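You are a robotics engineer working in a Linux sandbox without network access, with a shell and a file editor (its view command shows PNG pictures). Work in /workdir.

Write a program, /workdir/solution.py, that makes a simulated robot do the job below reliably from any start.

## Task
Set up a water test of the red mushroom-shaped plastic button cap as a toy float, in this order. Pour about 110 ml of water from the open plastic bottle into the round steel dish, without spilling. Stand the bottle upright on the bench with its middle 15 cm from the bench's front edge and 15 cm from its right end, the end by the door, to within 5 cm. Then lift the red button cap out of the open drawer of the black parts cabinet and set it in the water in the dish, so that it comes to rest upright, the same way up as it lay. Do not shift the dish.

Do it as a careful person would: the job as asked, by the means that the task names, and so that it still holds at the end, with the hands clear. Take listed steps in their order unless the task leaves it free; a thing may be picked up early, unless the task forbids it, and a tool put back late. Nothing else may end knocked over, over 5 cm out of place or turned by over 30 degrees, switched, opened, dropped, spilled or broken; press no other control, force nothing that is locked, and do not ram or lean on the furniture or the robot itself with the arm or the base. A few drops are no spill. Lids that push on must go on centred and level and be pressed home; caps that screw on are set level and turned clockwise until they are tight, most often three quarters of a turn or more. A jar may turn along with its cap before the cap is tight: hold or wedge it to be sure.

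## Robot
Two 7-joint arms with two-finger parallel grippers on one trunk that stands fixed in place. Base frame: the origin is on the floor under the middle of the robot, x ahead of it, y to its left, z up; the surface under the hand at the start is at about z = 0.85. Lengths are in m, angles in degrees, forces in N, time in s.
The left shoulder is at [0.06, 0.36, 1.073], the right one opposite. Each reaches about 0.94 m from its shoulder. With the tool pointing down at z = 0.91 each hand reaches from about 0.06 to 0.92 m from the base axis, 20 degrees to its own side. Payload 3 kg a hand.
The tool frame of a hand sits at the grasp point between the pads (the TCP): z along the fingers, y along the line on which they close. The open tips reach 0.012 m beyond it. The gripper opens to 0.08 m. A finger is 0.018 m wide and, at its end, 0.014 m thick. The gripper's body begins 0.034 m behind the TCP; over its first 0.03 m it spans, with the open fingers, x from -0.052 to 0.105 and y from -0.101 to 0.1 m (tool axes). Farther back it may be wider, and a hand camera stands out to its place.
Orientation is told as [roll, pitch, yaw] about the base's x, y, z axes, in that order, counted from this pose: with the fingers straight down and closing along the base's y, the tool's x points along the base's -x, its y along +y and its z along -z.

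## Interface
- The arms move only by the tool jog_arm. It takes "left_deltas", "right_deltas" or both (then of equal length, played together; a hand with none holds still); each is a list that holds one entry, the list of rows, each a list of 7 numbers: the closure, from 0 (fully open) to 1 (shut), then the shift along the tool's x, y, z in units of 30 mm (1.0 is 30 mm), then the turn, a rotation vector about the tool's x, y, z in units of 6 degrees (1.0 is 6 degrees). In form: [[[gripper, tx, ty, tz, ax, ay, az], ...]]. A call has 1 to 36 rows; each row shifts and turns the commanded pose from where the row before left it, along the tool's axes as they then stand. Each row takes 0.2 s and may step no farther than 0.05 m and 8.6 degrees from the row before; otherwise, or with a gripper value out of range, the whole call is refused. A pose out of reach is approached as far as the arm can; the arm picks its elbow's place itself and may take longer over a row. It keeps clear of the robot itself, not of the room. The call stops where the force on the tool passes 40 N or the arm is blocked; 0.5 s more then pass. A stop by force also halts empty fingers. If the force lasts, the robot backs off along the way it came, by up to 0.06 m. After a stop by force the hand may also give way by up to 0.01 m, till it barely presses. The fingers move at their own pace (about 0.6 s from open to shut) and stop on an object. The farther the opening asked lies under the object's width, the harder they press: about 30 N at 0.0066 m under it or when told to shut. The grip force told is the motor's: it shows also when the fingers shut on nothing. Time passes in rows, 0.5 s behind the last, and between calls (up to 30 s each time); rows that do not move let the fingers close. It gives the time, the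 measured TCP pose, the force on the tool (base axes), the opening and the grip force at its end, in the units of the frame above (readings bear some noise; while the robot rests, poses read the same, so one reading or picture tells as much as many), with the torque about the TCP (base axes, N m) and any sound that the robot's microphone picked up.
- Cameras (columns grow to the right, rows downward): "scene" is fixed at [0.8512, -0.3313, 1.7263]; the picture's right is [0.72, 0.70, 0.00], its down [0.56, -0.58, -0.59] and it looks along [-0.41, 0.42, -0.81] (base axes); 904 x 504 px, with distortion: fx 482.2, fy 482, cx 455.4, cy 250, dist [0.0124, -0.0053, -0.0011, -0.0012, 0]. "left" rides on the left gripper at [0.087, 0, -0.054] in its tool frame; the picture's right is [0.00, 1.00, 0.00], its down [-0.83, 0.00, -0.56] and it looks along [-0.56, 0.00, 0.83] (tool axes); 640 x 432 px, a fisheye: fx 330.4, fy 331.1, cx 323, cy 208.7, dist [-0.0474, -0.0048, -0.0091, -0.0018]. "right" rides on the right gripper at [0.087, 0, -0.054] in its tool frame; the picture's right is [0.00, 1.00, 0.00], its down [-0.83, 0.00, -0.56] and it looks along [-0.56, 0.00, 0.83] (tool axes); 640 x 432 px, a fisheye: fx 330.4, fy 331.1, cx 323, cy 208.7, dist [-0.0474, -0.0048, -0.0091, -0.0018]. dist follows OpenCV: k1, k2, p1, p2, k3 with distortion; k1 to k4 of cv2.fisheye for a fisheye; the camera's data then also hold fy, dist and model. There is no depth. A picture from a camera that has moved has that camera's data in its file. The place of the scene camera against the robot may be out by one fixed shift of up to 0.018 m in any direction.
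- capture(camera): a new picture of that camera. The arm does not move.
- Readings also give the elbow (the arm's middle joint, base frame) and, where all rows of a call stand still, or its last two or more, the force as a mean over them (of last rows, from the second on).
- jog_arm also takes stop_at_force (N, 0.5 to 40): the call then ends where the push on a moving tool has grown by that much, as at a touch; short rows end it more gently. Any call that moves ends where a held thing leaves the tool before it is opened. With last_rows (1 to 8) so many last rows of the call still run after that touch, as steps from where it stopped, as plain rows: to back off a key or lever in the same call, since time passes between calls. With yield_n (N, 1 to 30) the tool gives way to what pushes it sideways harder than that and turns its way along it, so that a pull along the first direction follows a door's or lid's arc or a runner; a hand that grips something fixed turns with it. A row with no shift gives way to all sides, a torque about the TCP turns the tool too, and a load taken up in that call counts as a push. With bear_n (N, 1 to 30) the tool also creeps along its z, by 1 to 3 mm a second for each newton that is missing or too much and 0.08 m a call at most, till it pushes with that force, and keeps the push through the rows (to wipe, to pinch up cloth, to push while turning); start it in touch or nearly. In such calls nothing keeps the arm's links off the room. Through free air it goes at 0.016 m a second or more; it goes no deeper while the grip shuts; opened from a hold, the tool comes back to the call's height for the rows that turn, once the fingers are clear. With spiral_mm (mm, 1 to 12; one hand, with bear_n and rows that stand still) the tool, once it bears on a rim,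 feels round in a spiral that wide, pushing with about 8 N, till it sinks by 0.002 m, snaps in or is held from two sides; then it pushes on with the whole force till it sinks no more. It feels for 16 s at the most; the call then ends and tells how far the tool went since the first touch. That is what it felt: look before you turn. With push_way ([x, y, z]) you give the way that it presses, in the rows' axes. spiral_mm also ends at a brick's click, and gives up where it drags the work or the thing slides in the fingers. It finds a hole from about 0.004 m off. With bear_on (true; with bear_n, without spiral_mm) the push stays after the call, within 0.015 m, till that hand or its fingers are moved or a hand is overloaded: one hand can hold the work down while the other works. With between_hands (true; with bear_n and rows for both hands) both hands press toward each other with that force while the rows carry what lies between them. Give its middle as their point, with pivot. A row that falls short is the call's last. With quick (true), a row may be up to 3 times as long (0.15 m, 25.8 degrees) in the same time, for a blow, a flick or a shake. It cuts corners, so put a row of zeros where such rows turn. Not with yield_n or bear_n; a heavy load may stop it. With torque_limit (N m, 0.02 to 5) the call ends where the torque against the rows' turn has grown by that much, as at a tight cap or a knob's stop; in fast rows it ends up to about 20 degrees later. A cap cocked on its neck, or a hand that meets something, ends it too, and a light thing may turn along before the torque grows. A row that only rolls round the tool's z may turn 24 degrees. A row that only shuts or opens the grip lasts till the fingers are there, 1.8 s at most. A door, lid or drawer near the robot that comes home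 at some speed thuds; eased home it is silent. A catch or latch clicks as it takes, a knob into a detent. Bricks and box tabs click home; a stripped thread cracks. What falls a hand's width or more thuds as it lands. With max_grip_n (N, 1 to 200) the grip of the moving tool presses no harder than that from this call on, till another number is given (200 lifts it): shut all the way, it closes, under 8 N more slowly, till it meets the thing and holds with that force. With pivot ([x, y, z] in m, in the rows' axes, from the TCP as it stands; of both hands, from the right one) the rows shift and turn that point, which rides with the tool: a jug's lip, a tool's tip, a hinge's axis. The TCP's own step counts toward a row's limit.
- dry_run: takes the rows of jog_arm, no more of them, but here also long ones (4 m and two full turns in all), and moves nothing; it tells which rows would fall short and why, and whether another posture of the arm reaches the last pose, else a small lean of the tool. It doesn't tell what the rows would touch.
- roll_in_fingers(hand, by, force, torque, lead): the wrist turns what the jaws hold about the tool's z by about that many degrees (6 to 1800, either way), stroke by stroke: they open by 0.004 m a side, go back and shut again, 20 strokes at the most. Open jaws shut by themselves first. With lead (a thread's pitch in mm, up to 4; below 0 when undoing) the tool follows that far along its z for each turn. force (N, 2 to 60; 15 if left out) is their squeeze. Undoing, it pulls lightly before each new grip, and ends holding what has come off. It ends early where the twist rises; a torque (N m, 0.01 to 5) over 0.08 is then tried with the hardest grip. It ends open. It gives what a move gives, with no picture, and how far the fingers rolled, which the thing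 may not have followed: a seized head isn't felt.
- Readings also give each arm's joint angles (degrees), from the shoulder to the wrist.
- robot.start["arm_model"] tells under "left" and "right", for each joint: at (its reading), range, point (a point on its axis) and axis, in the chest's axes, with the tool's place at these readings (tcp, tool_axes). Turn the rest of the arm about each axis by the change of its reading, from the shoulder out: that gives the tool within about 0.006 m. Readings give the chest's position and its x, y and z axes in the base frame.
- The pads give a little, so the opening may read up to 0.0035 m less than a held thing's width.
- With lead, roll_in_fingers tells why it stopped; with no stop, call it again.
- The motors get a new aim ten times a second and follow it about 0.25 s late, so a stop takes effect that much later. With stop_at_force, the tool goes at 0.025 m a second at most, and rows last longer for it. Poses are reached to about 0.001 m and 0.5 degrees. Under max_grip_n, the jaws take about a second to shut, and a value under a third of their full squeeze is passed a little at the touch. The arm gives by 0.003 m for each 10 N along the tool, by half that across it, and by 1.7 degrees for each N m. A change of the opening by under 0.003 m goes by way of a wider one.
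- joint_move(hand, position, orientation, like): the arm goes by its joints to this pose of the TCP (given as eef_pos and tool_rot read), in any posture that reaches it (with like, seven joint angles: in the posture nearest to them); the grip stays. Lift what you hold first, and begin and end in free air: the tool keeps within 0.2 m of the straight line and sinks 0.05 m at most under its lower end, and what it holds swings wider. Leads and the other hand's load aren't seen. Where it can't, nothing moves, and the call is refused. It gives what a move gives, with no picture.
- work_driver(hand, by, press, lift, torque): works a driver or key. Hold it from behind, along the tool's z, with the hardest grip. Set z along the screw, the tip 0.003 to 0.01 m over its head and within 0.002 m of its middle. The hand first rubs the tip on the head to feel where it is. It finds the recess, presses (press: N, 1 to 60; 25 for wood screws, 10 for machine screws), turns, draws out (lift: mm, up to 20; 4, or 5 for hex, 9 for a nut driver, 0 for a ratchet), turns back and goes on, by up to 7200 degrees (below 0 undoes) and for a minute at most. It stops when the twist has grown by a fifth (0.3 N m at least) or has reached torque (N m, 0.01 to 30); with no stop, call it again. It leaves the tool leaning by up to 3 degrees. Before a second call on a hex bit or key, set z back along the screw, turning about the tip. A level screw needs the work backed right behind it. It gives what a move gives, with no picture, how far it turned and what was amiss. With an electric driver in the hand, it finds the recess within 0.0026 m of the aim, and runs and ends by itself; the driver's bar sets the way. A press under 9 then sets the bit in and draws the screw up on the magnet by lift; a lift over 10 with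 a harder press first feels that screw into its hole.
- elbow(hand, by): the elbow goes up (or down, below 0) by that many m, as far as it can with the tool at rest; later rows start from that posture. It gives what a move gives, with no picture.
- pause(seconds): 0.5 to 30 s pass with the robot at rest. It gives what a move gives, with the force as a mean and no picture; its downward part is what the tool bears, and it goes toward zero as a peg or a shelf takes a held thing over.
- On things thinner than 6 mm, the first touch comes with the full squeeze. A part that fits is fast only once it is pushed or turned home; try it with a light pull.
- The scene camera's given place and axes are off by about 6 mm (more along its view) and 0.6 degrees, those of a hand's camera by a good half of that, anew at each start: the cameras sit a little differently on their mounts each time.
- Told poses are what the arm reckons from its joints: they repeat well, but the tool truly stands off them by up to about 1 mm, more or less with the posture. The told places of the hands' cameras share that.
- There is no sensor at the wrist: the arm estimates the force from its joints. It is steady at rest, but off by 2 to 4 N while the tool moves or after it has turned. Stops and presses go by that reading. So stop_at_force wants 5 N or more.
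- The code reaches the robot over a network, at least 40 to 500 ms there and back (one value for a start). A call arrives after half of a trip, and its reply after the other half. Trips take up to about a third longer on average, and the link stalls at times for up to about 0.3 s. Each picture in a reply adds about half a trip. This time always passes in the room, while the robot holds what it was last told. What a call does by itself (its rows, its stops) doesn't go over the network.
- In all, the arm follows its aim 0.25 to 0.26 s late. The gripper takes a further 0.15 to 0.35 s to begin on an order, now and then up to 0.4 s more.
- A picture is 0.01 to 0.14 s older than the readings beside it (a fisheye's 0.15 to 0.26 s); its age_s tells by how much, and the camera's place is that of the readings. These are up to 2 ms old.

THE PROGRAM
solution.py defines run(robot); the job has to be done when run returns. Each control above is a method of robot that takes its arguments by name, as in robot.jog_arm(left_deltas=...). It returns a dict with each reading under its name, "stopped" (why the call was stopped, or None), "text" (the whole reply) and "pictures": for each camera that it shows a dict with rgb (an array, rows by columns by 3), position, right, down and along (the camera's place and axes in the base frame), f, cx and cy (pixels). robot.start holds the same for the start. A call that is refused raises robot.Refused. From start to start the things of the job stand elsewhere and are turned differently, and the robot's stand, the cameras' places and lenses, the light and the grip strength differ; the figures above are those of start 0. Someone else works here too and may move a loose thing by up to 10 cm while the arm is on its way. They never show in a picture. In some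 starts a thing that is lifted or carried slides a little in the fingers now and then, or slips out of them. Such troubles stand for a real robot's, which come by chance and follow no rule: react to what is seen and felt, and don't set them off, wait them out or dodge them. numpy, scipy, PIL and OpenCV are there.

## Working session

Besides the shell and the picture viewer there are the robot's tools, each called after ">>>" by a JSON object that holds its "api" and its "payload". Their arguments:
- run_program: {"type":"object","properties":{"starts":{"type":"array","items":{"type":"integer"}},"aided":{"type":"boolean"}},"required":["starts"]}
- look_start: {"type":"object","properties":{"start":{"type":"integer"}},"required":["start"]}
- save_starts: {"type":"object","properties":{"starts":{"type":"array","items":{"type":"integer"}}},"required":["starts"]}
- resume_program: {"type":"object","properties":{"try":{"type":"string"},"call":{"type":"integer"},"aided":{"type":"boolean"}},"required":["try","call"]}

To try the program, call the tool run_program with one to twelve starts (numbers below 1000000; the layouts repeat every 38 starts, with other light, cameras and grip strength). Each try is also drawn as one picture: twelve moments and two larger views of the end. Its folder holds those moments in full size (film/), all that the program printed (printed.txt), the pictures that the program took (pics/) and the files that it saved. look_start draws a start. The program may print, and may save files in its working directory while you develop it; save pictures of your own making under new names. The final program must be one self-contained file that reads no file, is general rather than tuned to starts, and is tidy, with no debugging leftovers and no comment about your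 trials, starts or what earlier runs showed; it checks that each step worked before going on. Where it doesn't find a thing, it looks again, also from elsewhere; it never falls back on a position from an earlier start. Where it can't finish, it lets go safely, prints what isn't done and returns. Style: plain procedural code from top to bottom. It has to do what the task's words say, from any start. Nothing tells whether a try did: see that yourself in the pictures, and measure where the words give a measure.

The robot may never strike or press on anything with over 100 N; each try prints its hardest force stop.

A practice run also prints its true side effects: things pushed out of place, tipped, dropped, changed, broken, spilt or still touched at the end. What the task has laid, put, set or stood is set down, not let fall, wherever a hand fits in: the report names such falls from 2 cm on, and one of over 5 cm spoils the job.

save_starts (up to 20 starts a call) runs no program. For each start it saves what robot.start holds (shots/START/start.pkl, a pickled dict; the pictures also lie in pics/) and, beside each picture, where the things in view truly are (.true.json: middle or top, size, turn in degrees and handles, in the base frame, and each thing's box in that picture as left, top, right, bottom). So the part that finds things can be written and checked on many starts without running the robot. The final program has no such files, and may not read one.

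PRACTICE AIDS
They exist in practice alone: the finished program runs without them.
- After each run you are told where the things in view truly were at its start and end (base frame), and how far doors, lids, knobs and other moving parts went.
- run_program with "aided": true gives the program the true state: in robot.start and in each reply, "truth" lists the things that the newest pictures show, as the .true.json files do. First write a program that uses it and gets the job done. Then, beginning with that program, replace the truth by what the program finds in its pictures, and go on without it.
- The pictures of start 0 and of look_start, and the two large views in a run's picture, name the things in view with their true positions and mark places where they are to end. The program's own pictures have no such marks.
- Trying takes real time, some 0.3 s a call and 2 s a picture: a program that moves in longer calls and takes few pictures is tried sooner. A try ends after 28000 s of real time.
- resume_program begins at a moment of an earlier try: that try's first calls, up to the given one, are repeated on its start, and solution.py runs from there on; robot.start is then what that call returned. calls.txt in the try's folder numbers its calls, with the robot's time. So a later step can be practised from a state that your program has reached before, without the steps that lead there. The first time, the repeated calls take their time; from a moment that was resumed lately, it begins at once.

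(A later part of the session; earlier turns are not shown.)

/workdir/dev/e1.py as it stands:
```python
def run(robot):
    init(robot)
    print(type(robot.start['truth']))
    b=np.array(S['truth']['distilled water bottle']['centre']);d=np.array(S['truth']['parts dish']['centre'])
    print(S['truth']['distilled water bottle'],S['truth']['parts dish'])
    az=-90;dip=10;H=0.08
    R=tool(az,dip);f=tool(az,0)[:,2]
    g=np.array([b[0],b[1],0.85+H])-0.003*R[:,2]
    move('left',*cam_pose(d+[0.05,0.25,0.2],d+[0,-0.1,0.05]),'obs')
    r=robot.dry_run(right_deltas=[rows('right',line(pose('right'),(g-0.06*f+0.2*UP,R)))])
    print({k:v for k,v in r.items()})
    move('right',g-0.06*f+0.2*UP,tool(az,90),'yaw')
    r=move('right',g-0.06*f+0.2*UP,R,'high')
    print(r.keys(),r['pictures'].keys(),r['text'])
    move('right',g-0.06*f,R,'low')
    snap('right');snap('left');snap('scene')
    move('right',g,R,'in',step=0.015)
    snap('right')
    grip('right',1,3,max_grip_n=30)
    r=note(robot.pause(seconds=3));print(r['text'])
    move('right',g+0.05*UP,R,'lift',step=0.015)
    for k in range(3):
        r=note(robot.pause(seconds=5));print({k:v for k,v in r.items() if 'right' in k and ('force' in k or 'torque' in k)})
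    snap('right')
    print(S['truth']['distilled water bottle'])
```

```bash
cd /workdir && sed -i "s#'src/#'#" tmp/e1.py && python3 tmp/e1.py && ./mk && cat dev/fake.py
```

```text
1163 solution.py
import sys,pickle,copy
exec(open('/workdir/dev/V.py').read())
np.set_printoptions(precision=3,suppress=True,linewidth=200)
class Fake:
    class Refused(Exception): pass
    def __init__(s,n):
        s.start=pickle.load(open(f'/workdir/shots/{n}/start.pkl','rb'));s.start.pop('pictures',None)
        s.arm={h:arm_model(s.start,h) for h in HANDS};s.r=dict(s.start,stopped=None);s.t=0
        s.q={h:np.array(s.start[h+'_joint angles'],float)[None] for h in HANDS}
    def ik(s,h,tcp,axes):
        global tool_axes
        old=tool_axes;tool_axes=lambda p:axes[None]
        s.q[h],m,f=step_joints(s.arm[h],s.q[h],np.r_[tcp,0,0][None]);tool_axes=old
    def rep(s,h):
        tcp,tool,_,_=forward(s.arm[h],s.q[h]);s.r=dict(s.r)
        s.r[h+'_eef_pos']=tcp[0];s.r[h+'_tool_rot']=Rotation.from_matrix(tool[0]@np.diag([-1.,1,-1])).as_euler('xyz',degrees=True);s.r[h+'_joint angles']=s.q[h][0]
        return s.r
    def jog_arm(s,**k):
        h='left' if 'left_deltas' in k else 'right';rows=np.array(k[h+'_deltas'][0])
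        if not(len(rows)<=36 and np.linalg.norm(rows[:,1:4],axis=1).max()*.03<=.05 and np.linalg.norm(rows[:,4:],axis=1).max()*6<=8.6): raise s.Refused('refused')
        tcp,axes,_,_=forward(s.arm[h],s.q[h]);tcp,axes=tcp[0],axes[0]
        fr=[];f=sys._getframe(1)
        while f: fr.append(f.f_code.co_name);f=f.f_back
        who=[n for n in fr if n not in('jog','try_move','move','go','feel_to','tip','set_opening','reach')][0]
        for r in rows:
            tcp=tcp+axes@r[1:4]*.03;axes=axes@Rotation.from_rotvec(r[4:]*6,degrees=True).as_matrix();s.ik(h,tcp,axes);s.t+=.2
            ig=[t for t,d in(('bottle',.075),('dish',.13)) if t in JOB['at'] and apart(tcp,JOB['at'][t]['centre'])<d and who in('take_bottle','put_bottle','grip','release','tip_bottle','lower_cap','take_from_bench','back_off')]
            if JOB['drawer'] is not None and apart(tcp,JOB['drawer'])<.14 and who in('take_from_drawer','grip'): ig+=['drawer','cabinet']
            c=clearance(JOB,h,s.q[h],np.reshape(bottle_balls(JOB) if JOB['held']=='bottle' else (),(-1,4)),ig)[0]
            sl=np.minimum(s.q[h]-s.arm[h]['range'][:,0],s.arm[h]['range'][:,1]-s.q[h])[0]
            if c<ST['c'][0]: ST['c']=(round(c,3),who)
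            if sl.min()<ST['sl'][0]: ST['sl']=(round(sl.min()),int(sl.argmin())+1,who)
        s.r=dict(s.r);s.t+=.9
        s.r[h+'_opening']=max(.08*(1-rows[-1,0]),s.width(h,tcp))
        return s.rep(h)
    def width(s,h,tcp):
        if JOB['held'] and JOB['holder']==h: return JOB['width']
        if JOB['held']: return .037
        return .056 if JOB['pose'][h][4]<25 else .021 if TRUE.get('flip') else .037
    def joint_move(s,hand,position,orientation,like):
        s.q[hand]=np.array(like)[None]
        for i in range(5): s.ik(hand,np.array(position),Rotation.from_euler('xyz',orientation,degrees=True).as_matrix()@np.diag([-1.,1,-1]))
        return s.rep(hand)
    def pause(s,seconds): s.t+=seconds
def dev(*a):
    if VERB: print(*a)
    if a[0]=='  plan' and a[2]<ST['r'][0]: ST['r']=(a[2],sys._getframe(3).f_code.co_name)
def dev_jog(job,h,p):
    if VERB>1: print('   jog',h[0],job['pose'][h],joint_angles(job,h).round())
def take_view(job,hand): return None
def bench_edge(v,o,s,a): return (TRUE['cap'][0]-.597-o[0]) if a is LEVEL else (TRUE['cap'][1]-.341-o[1])
def guess_place(job,v,t): expect(job,t,TRUE[t].copy())
def look(job,hand,thing,span=.13,same=0):
    if MOVE.get(thing) is not None:
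        MOVE[thing][0]-=1
        if MOVE[thing][0]==0: TRUE[thing]=TRUE[thing]+MOVE[thing][1]
    if thing=='bottle' and sys._getframe(1).f_code.co_name=='put_bottle' or thing=='cap' and sys._getframe(1).f_code.co_name=='lower_cap': TRUE[thing]=job['at'][thing]['centre']
    off=apart(job['at'][thing]['centre'],TRUE[thing]);expect(job,thing,TRUE[thing].copy());return off
def see_held_bottle(job): return None,None,None
def search(*a): return 1,None
def measure_water(job): return 200. if 'full' not in job else job['water'][0]+50
_att=attempt
def attempt(job,step):
    global JOB;JOB=job
    if step is float_cap and TRUE.get('fallen') is not None:
        job['cap_dip']=50;TRUE['cap']=TRUE['fallen'];expect(job,'cap',TRUE['cap'])
    return _att(job,step)
def one(a,verb=0):
    global TRUE,MOVE,ST,VERB,print
    n,mode,seed=a;VERB=verb;rng=np.random.default_rng(n*100+seed)
    TRUE={k:np.r_[v,BENCH_Z+CIRCLES[k]['height']] for k,v in LAY[str(n)].items()};MOVE={};ST=dict(c=(9,),sl=(99,),r=(9,))
    corner=TRUE['cap']-[.597,.341,0];goal=corner+.15
    if mode in('bottle','dish'):
        while 1:
            d=compass(rng.uniform(0,360))*rng.uniform(.05,.1);p=TRUE[mode]+d
            if (p-corner)[:2].min()>.06 and apart(p,TRUE['dish' if mode=='bottle' else 'bottle'])>.1 and min(gap_to_box(p*[1,1,0]+.9*UP,*(TRUE['cap']+c)) for c in FURNITURE.values())>.05: break
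        MOVE[mode]=[rng.integers(1,4 if mode=='bottle' else 6),d]
    if mode in('fall','flip'):
        while 1:
            p=TRUE['cap']+(TRUE['dish']-TRUE['cap'])*rng.uniform(.1,.95)+rng.normal(0,.03,3);p[2]=.862
            if apart(p,TRUE['dish'])>.068 and apart(p,goal)>.05 and p[0]<TRUE['cap'][0]-.07: break
        TRUE['fallen']=p;TRUE['flip']=mode=='flip'
    import io,contextlib;b=io.StringIO();F=Fake(n)
    with contextlib.redirect_stdout(sys.stdout if verb else b): run(F)
    out=[l for l in b.getvalue().split('\n') if l and not l.startswith(('Poured','Done'))]
    return a,round(F.t),{k:(float(v[0]),*v[1:]) for k,v in ST.items()},out
if __name__=='__main__':
    if sys.argv[1]=='v': print(one((int(sys.argv[2]),sys.argv[3],int(sys.argv[4])),int(sys.argv[5])))
    else:
        import multiprocessing as mp
        R=mp.Pool().map(one,[(n,m,s) for m in sys.argv[1].split(',') for s in range(int(sys.argv[2])) for n in range(38)],1)
        for a,t,st,out in R:
            out=[o for o in out if 'not where it stood' not in o]
            if out or st['c'][0]<.008 or st['sl'][0]<6 or st['r'][0]<.4: print(a,t,*st.values(),sorted(set(out)),len(out))
        print(len(R),'runs, mean time',np.mean([r[1] for r in R]))
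```

>>> {"api": "run_program", "payload": {"starts": [45,50,53,56,57,58,59,60], "aided": true}}

```text
start 45: the program ran to its end; ended at 258 s after 92 calls; force stops 0; side effects: none; picture: runs/016_start45/film.png
truly, at the start (base frame, m): distilled water bottle middle [0.608, 0.094, 0.929], turned -117.0 degrees; parts dish middle [0.39, -0.05, 0.867], turned -36.0 degrees; bench front strip top [0.41, 0.6, 0.85], turned -90.0 degrees; mushroom button cap middle [0.877, -0.029, 0.907], turned -90.0 degrees; lid middle [0.6, -0.23, 0.858], turned -90.0 degrees; relay middle [0.96, -0.07, 1.11], turned -90.0 degrees
truly, at the end (base frame, m): distilled water bottle middle [0.43, -0.218, 0.929], turned -107.0 degrees; parts dish middle [0.39, -0.051, 0.867], turned -37.0 degrees; bench front strip top [0.41, 0.6, 0.85], turned -90.0 degrees; mushroom button cap middle [0.398, -0.056, 0.868], turned -111.0 degrees; lid middle [0.6, -0.23, 0.858], turned -90.0 degrees; jumper wire middle [0.557, 0.628, 0.852], turned 50.0 degrees; alcohol dispenser dish middle [0.6, 0.9, 0.95], slid to -0.0 (shut 0.0, open 0.007); servo angle dial middle [0.591, 0.588, 0.889], turned to -0.0 degrees (shut -90.0, open 90.0)
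truly, parts that move: sweep button slides from 0 (shut) to 3 (open) mm: -0 at the start, -0 to -0 on the way, -0 at the end; caps drawer slides from 0 (shut) to 118 (open) mm: 0 at the start, 0 to 0 on the way, 0 at the end; gears drawer slides from 0 (shut) to 118 (open) mm: 0 at the start, 0 to 0 on the way, 0 at the end; fifth-lowest-row fourth-from-left drawer slides from 0 (shut) to 118 (open) mm: 0 at the start, 0 to 0 on the way, 0 at the end; fifth-lowest-row third-from-left drawer slides from 0 (shut) to 118 (open) mm: 0 at the start, 0 to 0 on the way, 0 at the end; servos drawer slides from 0 (shut) to 118 (open) mm: 0 at the start, 0 to 0 on the way, 0 at the end; alcohol dispenser dish slides from 0 (shut) to 7 (open) mm: -0 at the start, -0 to -0 on the way, -0 at the end; servo angle dial turns from -90 (shut) to 90 (open) degrees: -0 at the start, -0 to -0 on the way, -0 at the end
Poured 112 ml.
Done.

start 50: the program ran to its end; ended at 233 s after 92 calls; force stops 0; side effects: none; picture: runs/016_start50/film.png
truly, at the start (base frame, m): distilled water bottle middle [0.483, -0.086, 0.929], turned 156.0 degrees; parts dish middle [0.34, 0.078, 0.867], turned 37.0 degrees; bench front strip top [0.41, 0.6, 0.85], turned -90.0 degrees; mushroom button cap middle [0.877, -0.029, 0.907], turned -90.0 degrees; battery pack middle [0.641, 0.512, 0.896], turned -90.0 degrees; sweep button middle [0.587, 0.508, 0.883], slid to -0.0 (shut 0.0, open 0.003); lid middle [0.6, -0.23, 0.858], turned -90.0 degrees; servo tester switch middle [0.587, 0.544, 0.882], turned to -12.0 degrees (shut -12.0, open 12.0); servo horn middle [0.649, 0.578, 0.921], turned to -0.0 degrees (shut -92.0, open 92.0); servo tester middle [0.615, 0.55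, 0.884], turned -90.0 degrees; servo angle dial middle [0.591, 0.588, 0.889], turned to -0.0 degrees (shut -90.0, open 90.0); fifth-lowest-row third-from-left drawer middle [1.019, 0.239, 1.112], slid to 0.0 (shut 0.0, open 0.118); fifth-lowest-row second-from-left drawer middle [1.019, 0.299, 1.112], slid to 0.0 (shut 0.0, open 0.118); fourth-lowest-row third-from-left drawer middle [1.019, 0.239, 1.067], slid to 0.0 (shut 0.0, open 0.118); fourth-lowest-row second-from-left drawer middle [1.019, 0.299, 1.067], slid to 0.0 (shut 0.0, open 0.118); fifth-lowest-row far-left drawer middle [1.019, 0.359, 1.112], slid to 0.0 (shut 0.0, open 0.118)
truly, at the end (base frame, m): distilled water bottle middle [0.43, -0.224, 0.929], turned 95.0 degrees; parts dish middle [0.34, 0.079, 0.867], turned 37.0 degrees; bench front strip top [0.41, 0.6, 0.85], turned -90.0 degrees; mushroom button cap middle [0.347, 0.079, 0.867], turned -90.0 degrees; jumper wire middle [0.556, 0.628, 0.852], turned 50.0 degrees; alcohol dispenser dish middle [0.6, 0.9, 0.95], slid to -0.0 (shut 0.0, open 0.007); servo angle dial middle [0.591, 0.588, 0.889], turned to -0.0 degrees (shut -90.0, open 90.0)
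truly, parts that move: sweep button slides from 0 (shut) to 3 (open) mm: -0 at the start, -0 to -0 on the way, -0 at the end; servo tester switch turns from -12 (shut) to 12 (open) degrees: -12 at the start, -12 to -12 on the way, -12 at the end; servo horn turns from -92 (shut) to 92 (open) degrees: -0 at the start, -0 to -0 on the way, -0 at the end; servo angle dial turns from -90 (shut) to 90 (open) degrees: -0 at the start, -0 to -0 on the way, -0 at the end; fifth-lowest-row third-from-left drawer slides from 0 (shut) to 118 (open) mm: 0 at the start, 0 to 0 on the way, 0 at the end; fifth-lowest-row second-from-left drawer slides from 0 (shut) to 118 (open) mm: 0 at the start, 0 to 0 on the way, 0 at the end; fourth-lowest-row third-from-left drawer slides from 0 (shut) to 118 (open) mm: 0 at the start, 0 to 0 on the way, 0 at the end; fourth-lowest-row second-from-left drawer slides from 0 (shut) to 118 (open) mm: 0 at the start, 0 to 0 on the way, 0 at the end
Poured 109 ml.
Done.

start 53: the program ran to its end; ended at 330 s after 130 calls; force stops 0; side effects: none; picture: runs/016_start53/film.png
truly, at the start (base frame, m): distilled water bottle middle [0.34, -0.154, 0.929], turned -105.0 degrees; parts dish middle [0.453, 0.161, 0.867], turned -179.0 degrees; bench front strip top [0.36, 0.55, 0.85], turned -90.0 degrees; mushroom button cap middle [0.827, -0.079, 0.907], turned -90.0 degrees; lid middle [0.55, -0.28, 0.858], turned -90.0 degrees; battery pack middle [0.591, 0.462, 0.896], turned -90.0 degrees; sweep button middle [0.537, 0.458, 0.883], slid to -0.0 (shut 0.0, open 0.003); servo tester switch middle [0.537, 0.494, 0.882], turned to -12.0 degrees (shut -12.0, open 12.0); servo horn middle [0.599, 0.528, 0.921],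 turned to -0.0 degrees (shut -92.0, open 92.0); servo tester middle [0.565, 0.5, 0.884], turned -90.0 degrees; fourth-lowest-row third-from-left drawer middle [0.969, 0.189, 1.067], slid to 0.0 (shut 0.0, open 0.118); fourth-lowest-row fourth-from-left drawer middle [0.969, 0.13, 1.067], slid to 0.0 (shut 0.0, open 0.118)
truly, at the end (base frame, m): distilled water bottle middle [0.374, -0.268, 0.929], turned 55.0 degrees; parts dish middle [0.453, 0.161, 0.867], turned -179.0 degrees; bench front strip top [0.36, 0.55, 0.85], turned -90.0 degrees; mushroom button cap middle [0.462, 0.161, 0.868], turned -92.0 degrees; sweep button middle [0.537, 0.458, 0.883], slid to -0.0 (shut 0.0, open 0.003); alcohol dispenser dish middle [0.55, 0.85, 0.95], slid to -0.0 (shut 0.0, open 0.007); battery pack middle [0.591, 0.462, 0.896], turned -90.0 degrees; servo tester switch middle [0.537, 0.494, 0.882], turned to -12.0 degrees (shut -12.0, open 12.0); flux brush middle [0.538, 0.775, 0.866], turned -32.0 degrees; jumper wire middle [0.528, 0.702, 0.852], turned -55.0 degrees; jumper wire middle [0.506, 0.578, 0.852], turned 50.0 degrees; servo tester middle [0.565, 0.5, 0.884], turned -90.0 degrees; servo angle dial middle [0.541, 0.538, 0.889], turned to -0.0 degrees (shut -90.0, open 90.0); alcohol dispenser middle [0.55, 0.85, 0.894], turned -90.0 degrees; servo horn middle [0.599, 0.528, 0.921], turned to -0.0 degrees (shut -92.0, open 92.0); practice board middle [0.57, 0.64, 0.858], turned -86.0 degrees
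truly, parts that move: sweep button slides from 0 (shut) to 3 (open) mm: -0 at the start, -0 to -0 on the way, -0 at the end; servo tester switch turns from -12 (shut) to 12 (open) degrees: -12 at the start, -12 to -12 on the way, -12 at the end; servo horn turns from -92 (shut) to 92 (open) degrees: -0 at the start, -0 to -0 on the way, -0 at the end; fourth-lowest-row third-from-left drawer slides from 0 (shut) to 118 (open) mm: 0 at the start, 0 to 0 on the way, 0 at the end; fourth-lowest-row fourth-from-left drawer slides from 0 (shut) to 118 (open) mm: 0 at the start, 0 to 0 on the way, 0 at the end; relays drawer slides from 0 (shut) to 118 (open) mm: 0 at the start, 0 to 0 on the way, 0 at the end; fifth-lowest-row far-left drawer slides from 0 (shut) to 118 (open) mm: 0 at the start, 0 to 0 on the way, 0 at the end; batteries drawer slides from 0 (shut) to 118 (open) mm: 0 at the start, 0 to 0 on the way, 0 at the end
Setback: the bottle slid in the fingers and needs a new grip.
Poured 109 ml.
Done.

start 56: the program ran to its end; ended at 487 s after 172 calls; force stops 0; side effects: none; picture: runs/016_start56/film.png
truly, at the start (base frame, m): distilled water bottle middle [0.464, -0.178, 0.929], turned -105.0 degrees; parts dish middle [0.456, 0.077, 0.867], turned -143.0 degrees; bench front strip top [0.41, 0.6, 0.85], turned -90.0 degrees; mushroom button cap middle [0.877, -0.029, 0.907], turned -90.0 degrees; lid middle [0.6, -0.23, 0.858], turned -90.0 degrees; battery pack middle [0.641, 0.512, 0.896], turned -90.0 degrees; sweep button middle [0.587, 0.508, 0.883], slid to -0.0 (shut 0.0, open 0.003); servo tester switch middle [0.587, 0.544, 0.882], turned to -12.0 degrees (shut -12.0, open 12.0); fifth-lowest-row third-from-left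 drawer middle [1.019, 0.239, 1.112], slid to 0.0 (shut 0.0, open 0.118); fifth-lowest-row fourth-from-left drawer middle [1.019, 0.18, 1.112], slid to 0.0 (shut 0.0, open 0.118); fourth-lowest-row third-from-left drawer middle [1.019, 0.239, 1.067], slid to 0.0 (shut 0.0, open 0.118); fourth-lowest-row fourth-from-left drawer middle [1.019, 0.18, 1.067], slid to 0.0 (shut 0.0, open 0.118); wire drawer middle [1.018, 0.21, 1.2], slid to 0.0 (shut 0.0, open 0.118); fifth-lowest-row second-from-left drawer middle [1.019, 0.299, 1.112], slid to 0.0 (shut 0.0, open 0.118); fifth-lowest-row fifth-from-left drawer middle [1.019, 0.12, 1.112], slid to 0.0 (shut 0.0, open 0.118); servo horn middle [0.649, 0.578, 0.921], turned to -0.0 degrees (shut -92.0, open 92.0)
truly, at the end (base frame, m): distilled water bottle middle [0.427, -0.224, 0.929], turned 25.0 degrees; parts dish middle [0.456, 0.077, 0.867], turned -143.0 degrees; bench front strip top [0.41, 0.6, 0.85], turned -90.0 degrees; mushroom button cap middle [0.453, 0.078, 0.867], turned -135.0 degrees; lid middle [0.6, -0.23, 0.858], turned -90.0 degrees
truly, parts that move: sweep button slides from 0 (shut) to 3 (open) mm: -0 at the start, -0 to -0 on the way, -0 at the end; servo tester switch turns from -12 (shut) to 12 (open) degrees: -12 at the start, -12 to -12 on the way, -12 at the end; fifth-lowest-row third-from-left drawer slides from 0 (shut) to 118 (open) mm: 0 at the start, 0 to 0 on the way, 0 at the end; fifth-lowest-row fourth-from-left drawer slides from 0 (shut) to 118 (open) mm: 0 at the start, 0 to 0 on the way, 0 at the end; fourth-lowest-row third-from-left drawer slides from 0 (shut) to 118 (open) mm: 0 at the start, 0 to 0 on the way, 0 at the end; fourth-lowest-row fourth-from-left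 drawer slides from 0 (shut) to 118 (open) mm: 0 at the start, 0 to 0 on the way, 0 at the end; wire drawer slides from 0 (shut) to 118 (open) mm: 0 at the start, 0 to 0 on the way, 0 at the end; fifth-lowest-row second-from-left drawer slides from 0 (shut) to 118 (open) mm: 0 at the start, 0 to 0 on the way, 0 at the end
Setback: the bottle slid in the fingers and needs a new grip.
Poured 110 ml.
Setback: the cap slipped out of the fingers.
Done.

start 57: the program ran to its end; ended at 221 s after 88 calls; force stops 0; side effects: none; picture: runs/016_start57/film.png
truly, at the start (base frame, m): distilled water bottle middle [0.365, -0.288, 0.929], turned 57.0 degrees; parts dish middle [0.352, 0.286, 0.867], turned -180.0 degrees; bench front strip top [0.36, 0.6, 0.85], turned -90.0 degrees; mushroom button cap middle [0.827, -0.029, 0.907], turned -90.0 degrees; lid middle [0.55, -0.23, 0.858], turned -90.0 degrees; project box middle [0.827, -0.029, 0.886], turned -90.0 degrees; sweep button middle [0.537, 0.508, 0.883], slid to -0.0 (shut 0.0, open 0.003); battery pack middle [0.591, 0.512, 0.896], turned -90.0 degrees
truly, at the end (base frame, m): distilled water bottle middle [0.382, -0.223, 0.929], turned -33.0 degrees; parts dish middle [0.352, 0.286, 0.867], turned -180.0 degrees; bench front strip top [0.36, 0.6, 0.85], turned -90.0 degrees; mushroom button cap middle [0.358, 0.295, 0.867], turned -40.0 degrees; sweep button middle [0.537, 0.508, 0.883], slid to -0.0 (shut 0.0, open 0.003); servo tester switch middle [0.537, 0.544, 0.882], turned to -12.0 degrees (shut -12.0, open 12.0); battery pack middle [0.591, 0.512, 0.896], turned -90.0 degrees; alcohol dispenser dish middle [0.55, 0.9, 0.95], slid to -0.0 (shut 0.0, open 0.007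); servo angle dial middle [0.541, 0.588, 0.889], turned to -0.0 degrees (shut -90.0, open 90.0); servo tester middle [0.565, 0.55, 0.884], turned -90.0 degrees; jumper wire middle [0.507, 0.628, 0.852], turned 50.0 degrees; servo horn middle [0.599, 0.578, 0.921], turned to -0.0 degrees (shut -92.0, open 92.0); jumper wire middle [0.529, 0.751, 0.852], turned -55.0 degrees; flux brush middle [0.538, 0.825, 0.866], turned -32.0 degrees; practice board middle [0.57, 0.69, 0.858], turned -86.0 degrees; alcohol dispenser middle [0.55, 0.9, 0.894], turned -90.0 degrees
truly, parts that move: sweep button slides from 0 (shut) to 3 (open) mm: -0 at the start, -0 to -0 on the way, -0 at the end; wire drawer slides from 0 (shut) to 118 (open) mm: 0 at the start, 0 to 0 on the way, 0 at the end; caps drawer slides from 0 (shut) to 118 (open) mm: 0 at the start, 0 to 0 on the way, 0 at the end; servos drawer slides from 0 (shut) to 118 (open) mm: 0 at the start, 0 to 0 on the way, 0 at the end; batteries drawer slides from 0 (shut) to 118 (open) mm: 0 at the start, 0 to 0 on the way, 0 at the end; fifth-lowest-row fifth-from-left drawer slides from 0 (shut) to 118 (open) mm: 0 at the start, 0 to 0 on the way, 0 at the end; bolts drawer slides from 0 (shut) to 118 (open) mm: 0 at the start, 0 to 0 on the way, 0 at the end; fourth-lowest-row fourth-from-left drawer slides from 0 (shut) to 118 (open) mm: 0 at the start, 0 to 0 on the way, 0 at the end
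Poured 110 ml.
Done.

start 58: the program ran to its end; ended at 262 s after 98 calls; force stops 0; side effects: none; picture: runs/016_start58/film.png
truly, at the start (base frame, m): distilled water bottle middle [0.773, -0.088, 0.929], turned 69.0 degrees; parts dish middle [0.428, 0.018, 0.867], turned -114.0 degrees; bench front strip top [0.41, 0.65, 0.85], turned -90.0 degrees; mushroom button cap middle [0.877, 0.021, 0.907], turned -90.0 degrees; lid middle [0.6, -0.18, 0.858], turned -90.0 degrees
truly, at the end (base frame, m): distilled water bottle middle [0.427, -0.172, 0.929], turned 38.0 degrees; parts dish middle [0.429, 0.017, 0.867], turned -114.0 degrees; mushroom button cap middle [0.437, 0.02, 0.868], turned -82.0 degrees; lid middle [0.6, -0.18, 0.858], turned -90.0 degrees
truly, parts that move: servos drawer slides from 0 (shut) to 118 (open) mm: 0 at the start, 0 to 0 on the way, 0 at the end; batteries drawer slides from 0 (shut) to 118 (open) mm: 0 at the start, 0 to 0 on the way, 0 at the end; fifth-lowest-row fifth-from-left drawer slides from 0 (shut) to 118 (open) mm: 0 at the start, 0 to 0 on the way, 0 at the end; fifth-lowest-row fourth-from-left drawer slides from 0 (shut) to 118 (open) mm: 0 at the start, 0 to 0 on the way, 0 at the end; bolts drawer slides from 0 (shut) to 118 (open) mm: 0 at the start, 0 to 0 on the way, 0 at the end; servo angle dial turns from -90 (shut) to 90 (open) degrees: -0 at the start, -0 to -0 on the way, -0 at the end; servo tester switch turns from -12 (shut) to 12 (open) degrees: -12 at the start, -12 to -12 on the way, -12 at the end; bottom-row far-right drawer slides from 0 (shut) to 118 (open) mm: 115 at the start, 115 to 115 on the way, 115 at the end
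Poured 110 ml.
Done.

start 59: the program ran to its end; ended at 235 s after 89 calls; force stops 0; side effects: none; picture: runs/016_start59/film.png
truly, at the start (base frame, m): distilled water bottle middle [0.63, -0.224, 0.929], turned -82.0 degrees; parts dish middle [0.475, 0.323, 0.867], turned 102.0 degrees; bench front strip top [0.36, 0.6, 0.85], turned -90.0 degrees; mushroom button cap middle [0.827, -0.029, 0.907], turned -90.0 degrees; lid middle [0.55, -0.23, 0.858], turned -90.0 degrees; battery pack middle [0.591, 0.512, 0.896], turned -90.0 degrees; sweep button middle [0.537, 0.508, 0.883], slid to -0.0 (shut 0.0, open 0.003); servo tester switch middle [0.537, 0.544, 0.882], turned to -12.0 degrees (shut -12.0, open 12.0); servo horn middle [0.599, 0.578, 0.921], turned to -0.0 degrees (shut -92.0, open 92.0); gears drawer middle [0.969, 0.239, 1.157], slid to 0.0 (shut 0.0, open 0.118); terminals drawer middle [0.969, 0.299, 1.157], slid to 0.0 (shut 0.0, open 0.118); fifth-lowest-row third-from-left drawer middle [0.969, 0.239, 1.112], slid to 0.0 (shut 0.0, open 0.118); fifth-lowest-row second-from-left drawer middle [0.969, 0.299, 1.112], slid to 0.0 (shut 0.0, open 0.118); wire drawer middle [0.968, 0.209, 1.2], slid to 0.0 (shut 0.0, open 0.118); servo tester middle [0.565, 0.55, 0.884], turned -90.0 degrees; boards drawer middle [0.968, 0.329, 1.2], slid to 0.0 (shut 0.0, open 0.118)
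truly, at the end (base frame, m): distilled water bottle middle [0.38, -0.227, 0.929], turned -52.0 degrees; parts dish middle [0.476, 0.324, 0.867], turned 103.0 degrees; bench front strip top [0.36, 0.6, 0.85], turned -90.0 degrees; mushroom button cap middle [0.486, 0.323, 0.868], turned -84.0 degrees; sweep button middle [0.537, 0.508, 0.883], slid to -0.0 (shut 0.0, open 0.003); battery pack middle [0.591, 0.512, 0.896], turned -90.0 degrees; servo tester switch middle [0.537, 0.544, 0.882], turned to -12.0 degrees (shut -12.0, open 12.0); servo horn middle [0.599, 0.578, 0.921], turned to -0.0 degrees (shut -92.0, open 92.0); servo tester middle [0.565, 0.55, 0.884], turned -90.0 degrees; servo angle dial middle [0.541, 0.588, 0.889], turned to -0.0 degrees (shut -90.0, open 90.0); jumper wire middle [0.507, 0.628, 0.852], turned 50.0 degrees; alcohol dispenser dish middle [0.55, 0.9, 0.95], slid to -0.0 (shut 0.0, open 0.007); jumper wire middle [0.529, 0.751, 0.852], turned -55.0 degrees; flux brush middle [0.538, 0.825, 0.866], turned -32.0 degrees; practice board middle [0.57, 0.69, 0.858], turned -86.0 degrees; alcohol dispenser middle [0.55, 0.9, 0.894], turned -90.0 degrees
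truly, parts that move: sweep button slides from 0 (shut) to 3 (open) mm: -0 at the start, -0 to -0 on the way, -0 at the end; servo tester switch turns from -12 (shut) to 12 (open) degrees: -12 at the start, -12 to -12 on the way, -12 at the end; servo horn turns from -92 (shut) to 92 (open) degrees: -0 at the start, -0 to -0 on the way, -0 at the end; gears drawer slides from 0 (shut) to 118 (open) mm: 0 at the start, 0 to 0 on the way, 0 at the end; terminals drawer slides from 0 (shut) to 118 (open) mm: 0 at the start, 0 to 0 on the way, 0 at the end; fifth-lowest-row third-from-left drawer slides from 0 (shut) to 118 (open) mm: 0 at the start, 0 to 0 on the way, 0 at the end; fifth-lowest-row second-from-left drawer slides from 0 (shut) to 118 (open) mm: 0 at the start, 0 to 0 on the way, 0 at the end; wire drawer slides from 0 (shut) to 118 (open) mm: 0 at the start, 0 to 0 on the way, 0 at the end
Poured 112 ml.
Done.

start 60: the program ran to its end; ended at 276 s after 104 calls; force stops 0; side effects: none; picture: runs/016_start60/film.png
truly, at the start (base frame, m): distilled water bottle middle [0.407, -0.062, 0.929], turned -30.0 degrees; parts dish middle [0.401, 0.173, 0.867], turned -17.0 degrees; bench front strip top [0.36, 0.6, 0.85], turned -90.0 degrees; mushroom button cap middle [0.827, -0.029, 0.907], turned -90.0 degrees; lid middle [0.55, -0.23, 0.858], turned -90.0 degrees; sweep button middle [0.537, 0.508, 0.883], slid to -0.0 (shut 0.0, open 0.003); battery pack middle [0.591, 0.512, 0.896], turned -90.0 degrees
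truly, at the end (base frame, m): distilled water bottle middle [0.38, -0.222, 0.929], turned -125.0 degrees; parts dish middle [0.403, 0.177, 0.867], turned -16.0 degrees; bench front strip top [0.36, 0.6, 0.85], turned -90.0 degrees; mushroom button cap middle [0.413, 0.175, 0.868], turned -79.0 degrees; alcohol dispenser dish middle [0.55, 0.9, 0.95], slid to -0.0 (shut 0.0, open 0.007); servo angle dial middle [0.541, 0.588, 0.889], turned to -0.0 degrees (shut -90.0, open 90.0); jumper wire middle [0.507, 0.628, 0.852], turned 50.0 degrees; sweep button middle [0.537, 0.508, 0.883], slid to -0.0 (shut 0.0, open 0.003); jumper wire middle [0.529, 0.751, 0.852], turned -55.0 degrees; servo tester switch middle [0.537, 0.544, 0.882], turned to -12.0 degrees (shut -12.0, open 12.0); servo horn middle [0.599, 0.578, 0.921], turned to -0.0 degrees (shut -92.0, open 92.0); flux brush middle [0.538, 0.825, 0.866], turned -32.0 degrees; practice board middle [0.57, 0.69, 0.858], turned -86.0 degrees; battery pack middle [0.591, 0.512, 0.896], turned -90.0 degrees; alcohol dispenser middle [0.55, 0.9, 0.894], turned -90.0 degrees; jumper wire middle [0.57, 0.779, 0.852], turned -15.0 degrees
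truly, parts that move: sweep button slides from 0 (shut) to 3 (open) mm: -0 at the start, -0 to -0 on the way, -0 at the end; wire drawer slides from 0 (shut) to 118 (open) mm: 0 at the start, 0 to 0 on the way, 0 at the end; batteries drawer slides from 0 (shut) to 118 (open) mm: 0 at the start, 0 to 0 on the way, 0 at the end; fifth-lowest-row third-from-left drawer slides from 0 (shut) to 118 (open) mm: 0 at the start, 0 to 0 on the way, 0 at the end; boards drawer slides from 0 (shut) to 118 (open) mm: 0 at the start, 0 to 0 on the way, 0 at the end; fifth-lowest-row fifth-from-left drawer slides from 0 (shut) to 118 (open) mm: 0 at the start, 0 to 0 on the way, 0 at the end; fifth-lowest-row second-from-left drawer slides from 0 (shut) to 118 (open) mm: 0 at the start, 0 to 0 on the way, 0 at the end; fourth-lowest-row fourth-from-left drawer slides from 0 (shut) to 118 (open) mm: 0 at the start, 0 to 0 on the way, 0 at the end
Poured 115 ml.
Done.
```

```bash
cd /workdir && cat > dm <<'EOF'
#!/usr/bin/env python3
import sys,json
for r in sys.argv[1:]:
    last=None;o=[];t=0
    for l in open(r+'/log.txt'):
        if l.startswith('  jog'): t=l.split()[2]
        if l.startswith('PIC'):
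            d=json.loads(l[4:]);x=d['truth'].get('dish')
            if x and x!=last: o.append('%s %s %s'%(t,d['tag'][-14:],x));last=x
    print(r,' | '.join(o))
EOF
chmod +x dm; ./dm runs/016*; ./wl runs/016*
```

```text
runs/016_start45 1.6 ey<find_things [0.39, -0.05, 0.867, 0] | 251.6 look<lower_cap [0.39, -0.051, 0.867, 0]
runs/016_start50 1.7 ey<find_things [0.34, 0.078, 0.867, 0] | 227.0 look<lower_cap [0.34, 0.079, 0.867, 0]
runs/016_start53 1.4 ey<find_things [0.453, 0.161, 0.867, 0]
runs/016_start56 1.8 ey<find_things [0.456, 0.077, 0.867, 0]
runs/016_start57 1.4 ey<find_things [0.352, 0.286, 0.867, 0]
runs/016_start58 1.9 ey<find_things [0.428, 0.018, 0.867, 0] | 255.9 look<lower_cap [0.429, 0.017, 0.867, 0]
runs/016_start59 1.5 ey<find_things [0.475, 0.323, 0.867, 0] | 228.6 look<lower_cap [0.476, 0.324, 0.867, 0]
runs/016_start60 1.7 ey<find_things [0.401, 0.173, 0.867, 0] | 269.6 look<lower_cap [0.403, 0.177, 0.867, 0]
016_start45: r[1.2 -1. 59.9|0.6] W 199.5 0.44 0.24 r[1.2 -1.4 59.8|0.0] W 198.0 0.43 0.25 r[2. -1.2 60.7|0.1] T87.2(87.0) r[2.6 -1.4 59.9|0.0] W 123.5 0.9 0.45 r[1.6 -0.8 61. |0.0] T90.7(90.7) r[2.2 -0.8 59.6|-0.1] W 86.0 0.88 0.45 r[2.3 -0.7 59.7|0.0] 
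016_start50: r[3.4 1. 59.4|1.1] W 201.0 0.79 0.38 r[3.2 -0.1 58.8|-0.8] T86.9(86.9) r[1.8 -0.3 60.4|3.5] r[1.3 -0.7 60.6|-0.3] W 119.0 0.69 0.4 r[4.1 -0.4 57.5|1.1] T90.2(90.2) r[1.1 -0.4 60.2|-0.0] W 92.0 0.61 0.41 r[2.4 -0.5 52.3|0.2] 
016_start53: r[2.7 1.9 59.9|0.3] W 201.0 0.7 0.23 r[2.9 0.2 45.6|1.2] T86.9(86.8) r[0.8 0.3 46.6|2.6] r[1.2 0.5 42.6|-3.0] r[2. 0.5 42.1|0.4] W 171.5 0.55 0.26 r[3. -0.3 41.8|-3.0] SETBACK the bottle slid in the fingers and needs a new grip r[2.6 1.6 60.5|0.3] W 168.5 0.9 0.36 r[2. 0.2 59.1|0.2] T87.8(88.0) r[1.6 0.4 60. |0.4] W 115.25 0.73 0.41 r[2. -0.1 58.9|-0.0] T90.2(90.2) r[1.8 0.1 60. |0.2] W 92.0 0.73 0.44 r[0.2 0. 60.2|-1.3] 
016_start56: r[2.6 1.6 39.7|1.3] r[2.8 1.2 40.1|0.1] W 204.0 0.77 0.4 r[2.2 0.3 39.8|2.5] SETBACK the bottle slid in the fingers and needs a new grip r[2.3 2.4 58.6|0.4] W 201.0 0.84 0.26 r[4. 0.7 59.1|3.4] T86.6(86.8) r[4.2 1. 56.5|5.0] r[3.8 0.9 56.7|-0.1] W 146.6 0.5 0.28 r[4.6 0.9 57.6|1.3] T88.3(88.5) r[3.9 1. 56.4|2.5] r[3.9 0.8 56.4|0.1] W 113.78 0.56 0.35 r[5.1 0.7 57.3|1.4] T89.9(89.7) r[3.8 0.5 56.1|0.8] W 113.0 0.57 0.32 r[4.5 0.9 53. |0.8] T90.6(90.6) r[3.9 0.9 48.7|-0.6] W 93.5 0.57 0.31 r[5. 0.7 42.5|-1.0] SETBACK the cap slipped out of the fingers 
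016_start57: r[1.6 -1. 59.7|-0.5] W 198.0 0.63 0.29 r[3. 1.1 60. |0.9] T87.2(87.1) r[1.3 0.9 60. |-0.5] W 128.0 0.73 0.36 r[3. 1.1 59.9|1.4] T91.5(91.7) r[1. 1. 59.8|-0.0] W 87.5 0.65 0.32 r[3.6 0.9 59.4|1.4] 
016_start58: r[0.8 -1.9 60.4|0.3] W 199.5 0.53 0.19 r[2.5 -2.3 60.2|0.3] T87.0(87.3) r[2.4 -2. 60.5|0.5] W 117.5 0.71 0.33 r[2.5 -1.9 60. |-0.3] T89.9(90.0) r[2.3 -1.9 60.2|0.1] W 89.0 0.68 0.34 r[2.8 -2.2 60.5|-0.2] 
016_start59: r[2.5 -3.1 61.6|-0.1] W 199.5 0.84 0.26 r[3.4 -0.3 60.6|0.5] T87.0(86.9) r[3.3 -0.4 60.9|0.6] W 128.0 0.59 0.22 r[4.2 -0.2 60.7|0.4] T90.4(90.4) r[3.4 -0.8 60.9|0.1] W 87.5 0.47 0.22 r[1.6 -2. 61.2|-0.4] 
016_start60: r[2.5 -1.9 59.8|0.0] W 201.0 0.9 0.35 r[3.9 -1.8 60.6|0.1] T86.9(87.0) r[2.4 -1.5 60.7|-0.8] W 126.5 0.74 0.37 r[5. -2. 59.|6.0] T91.2(91.2) r[4.1 -1.9 59.3|3.3] r[4.1 -1.6 59. |0.2] W 122.0 0.47 0.3 r[5. -1.8 53.3|0.5] T91.2(91.3) r[5.3 -1.7 52.5|3.2] r[4.4 -1.7 52.7|-0.7] W 86.0 0.61 0.37 r[4.9 -1.9 46.7|-0.3] 
```

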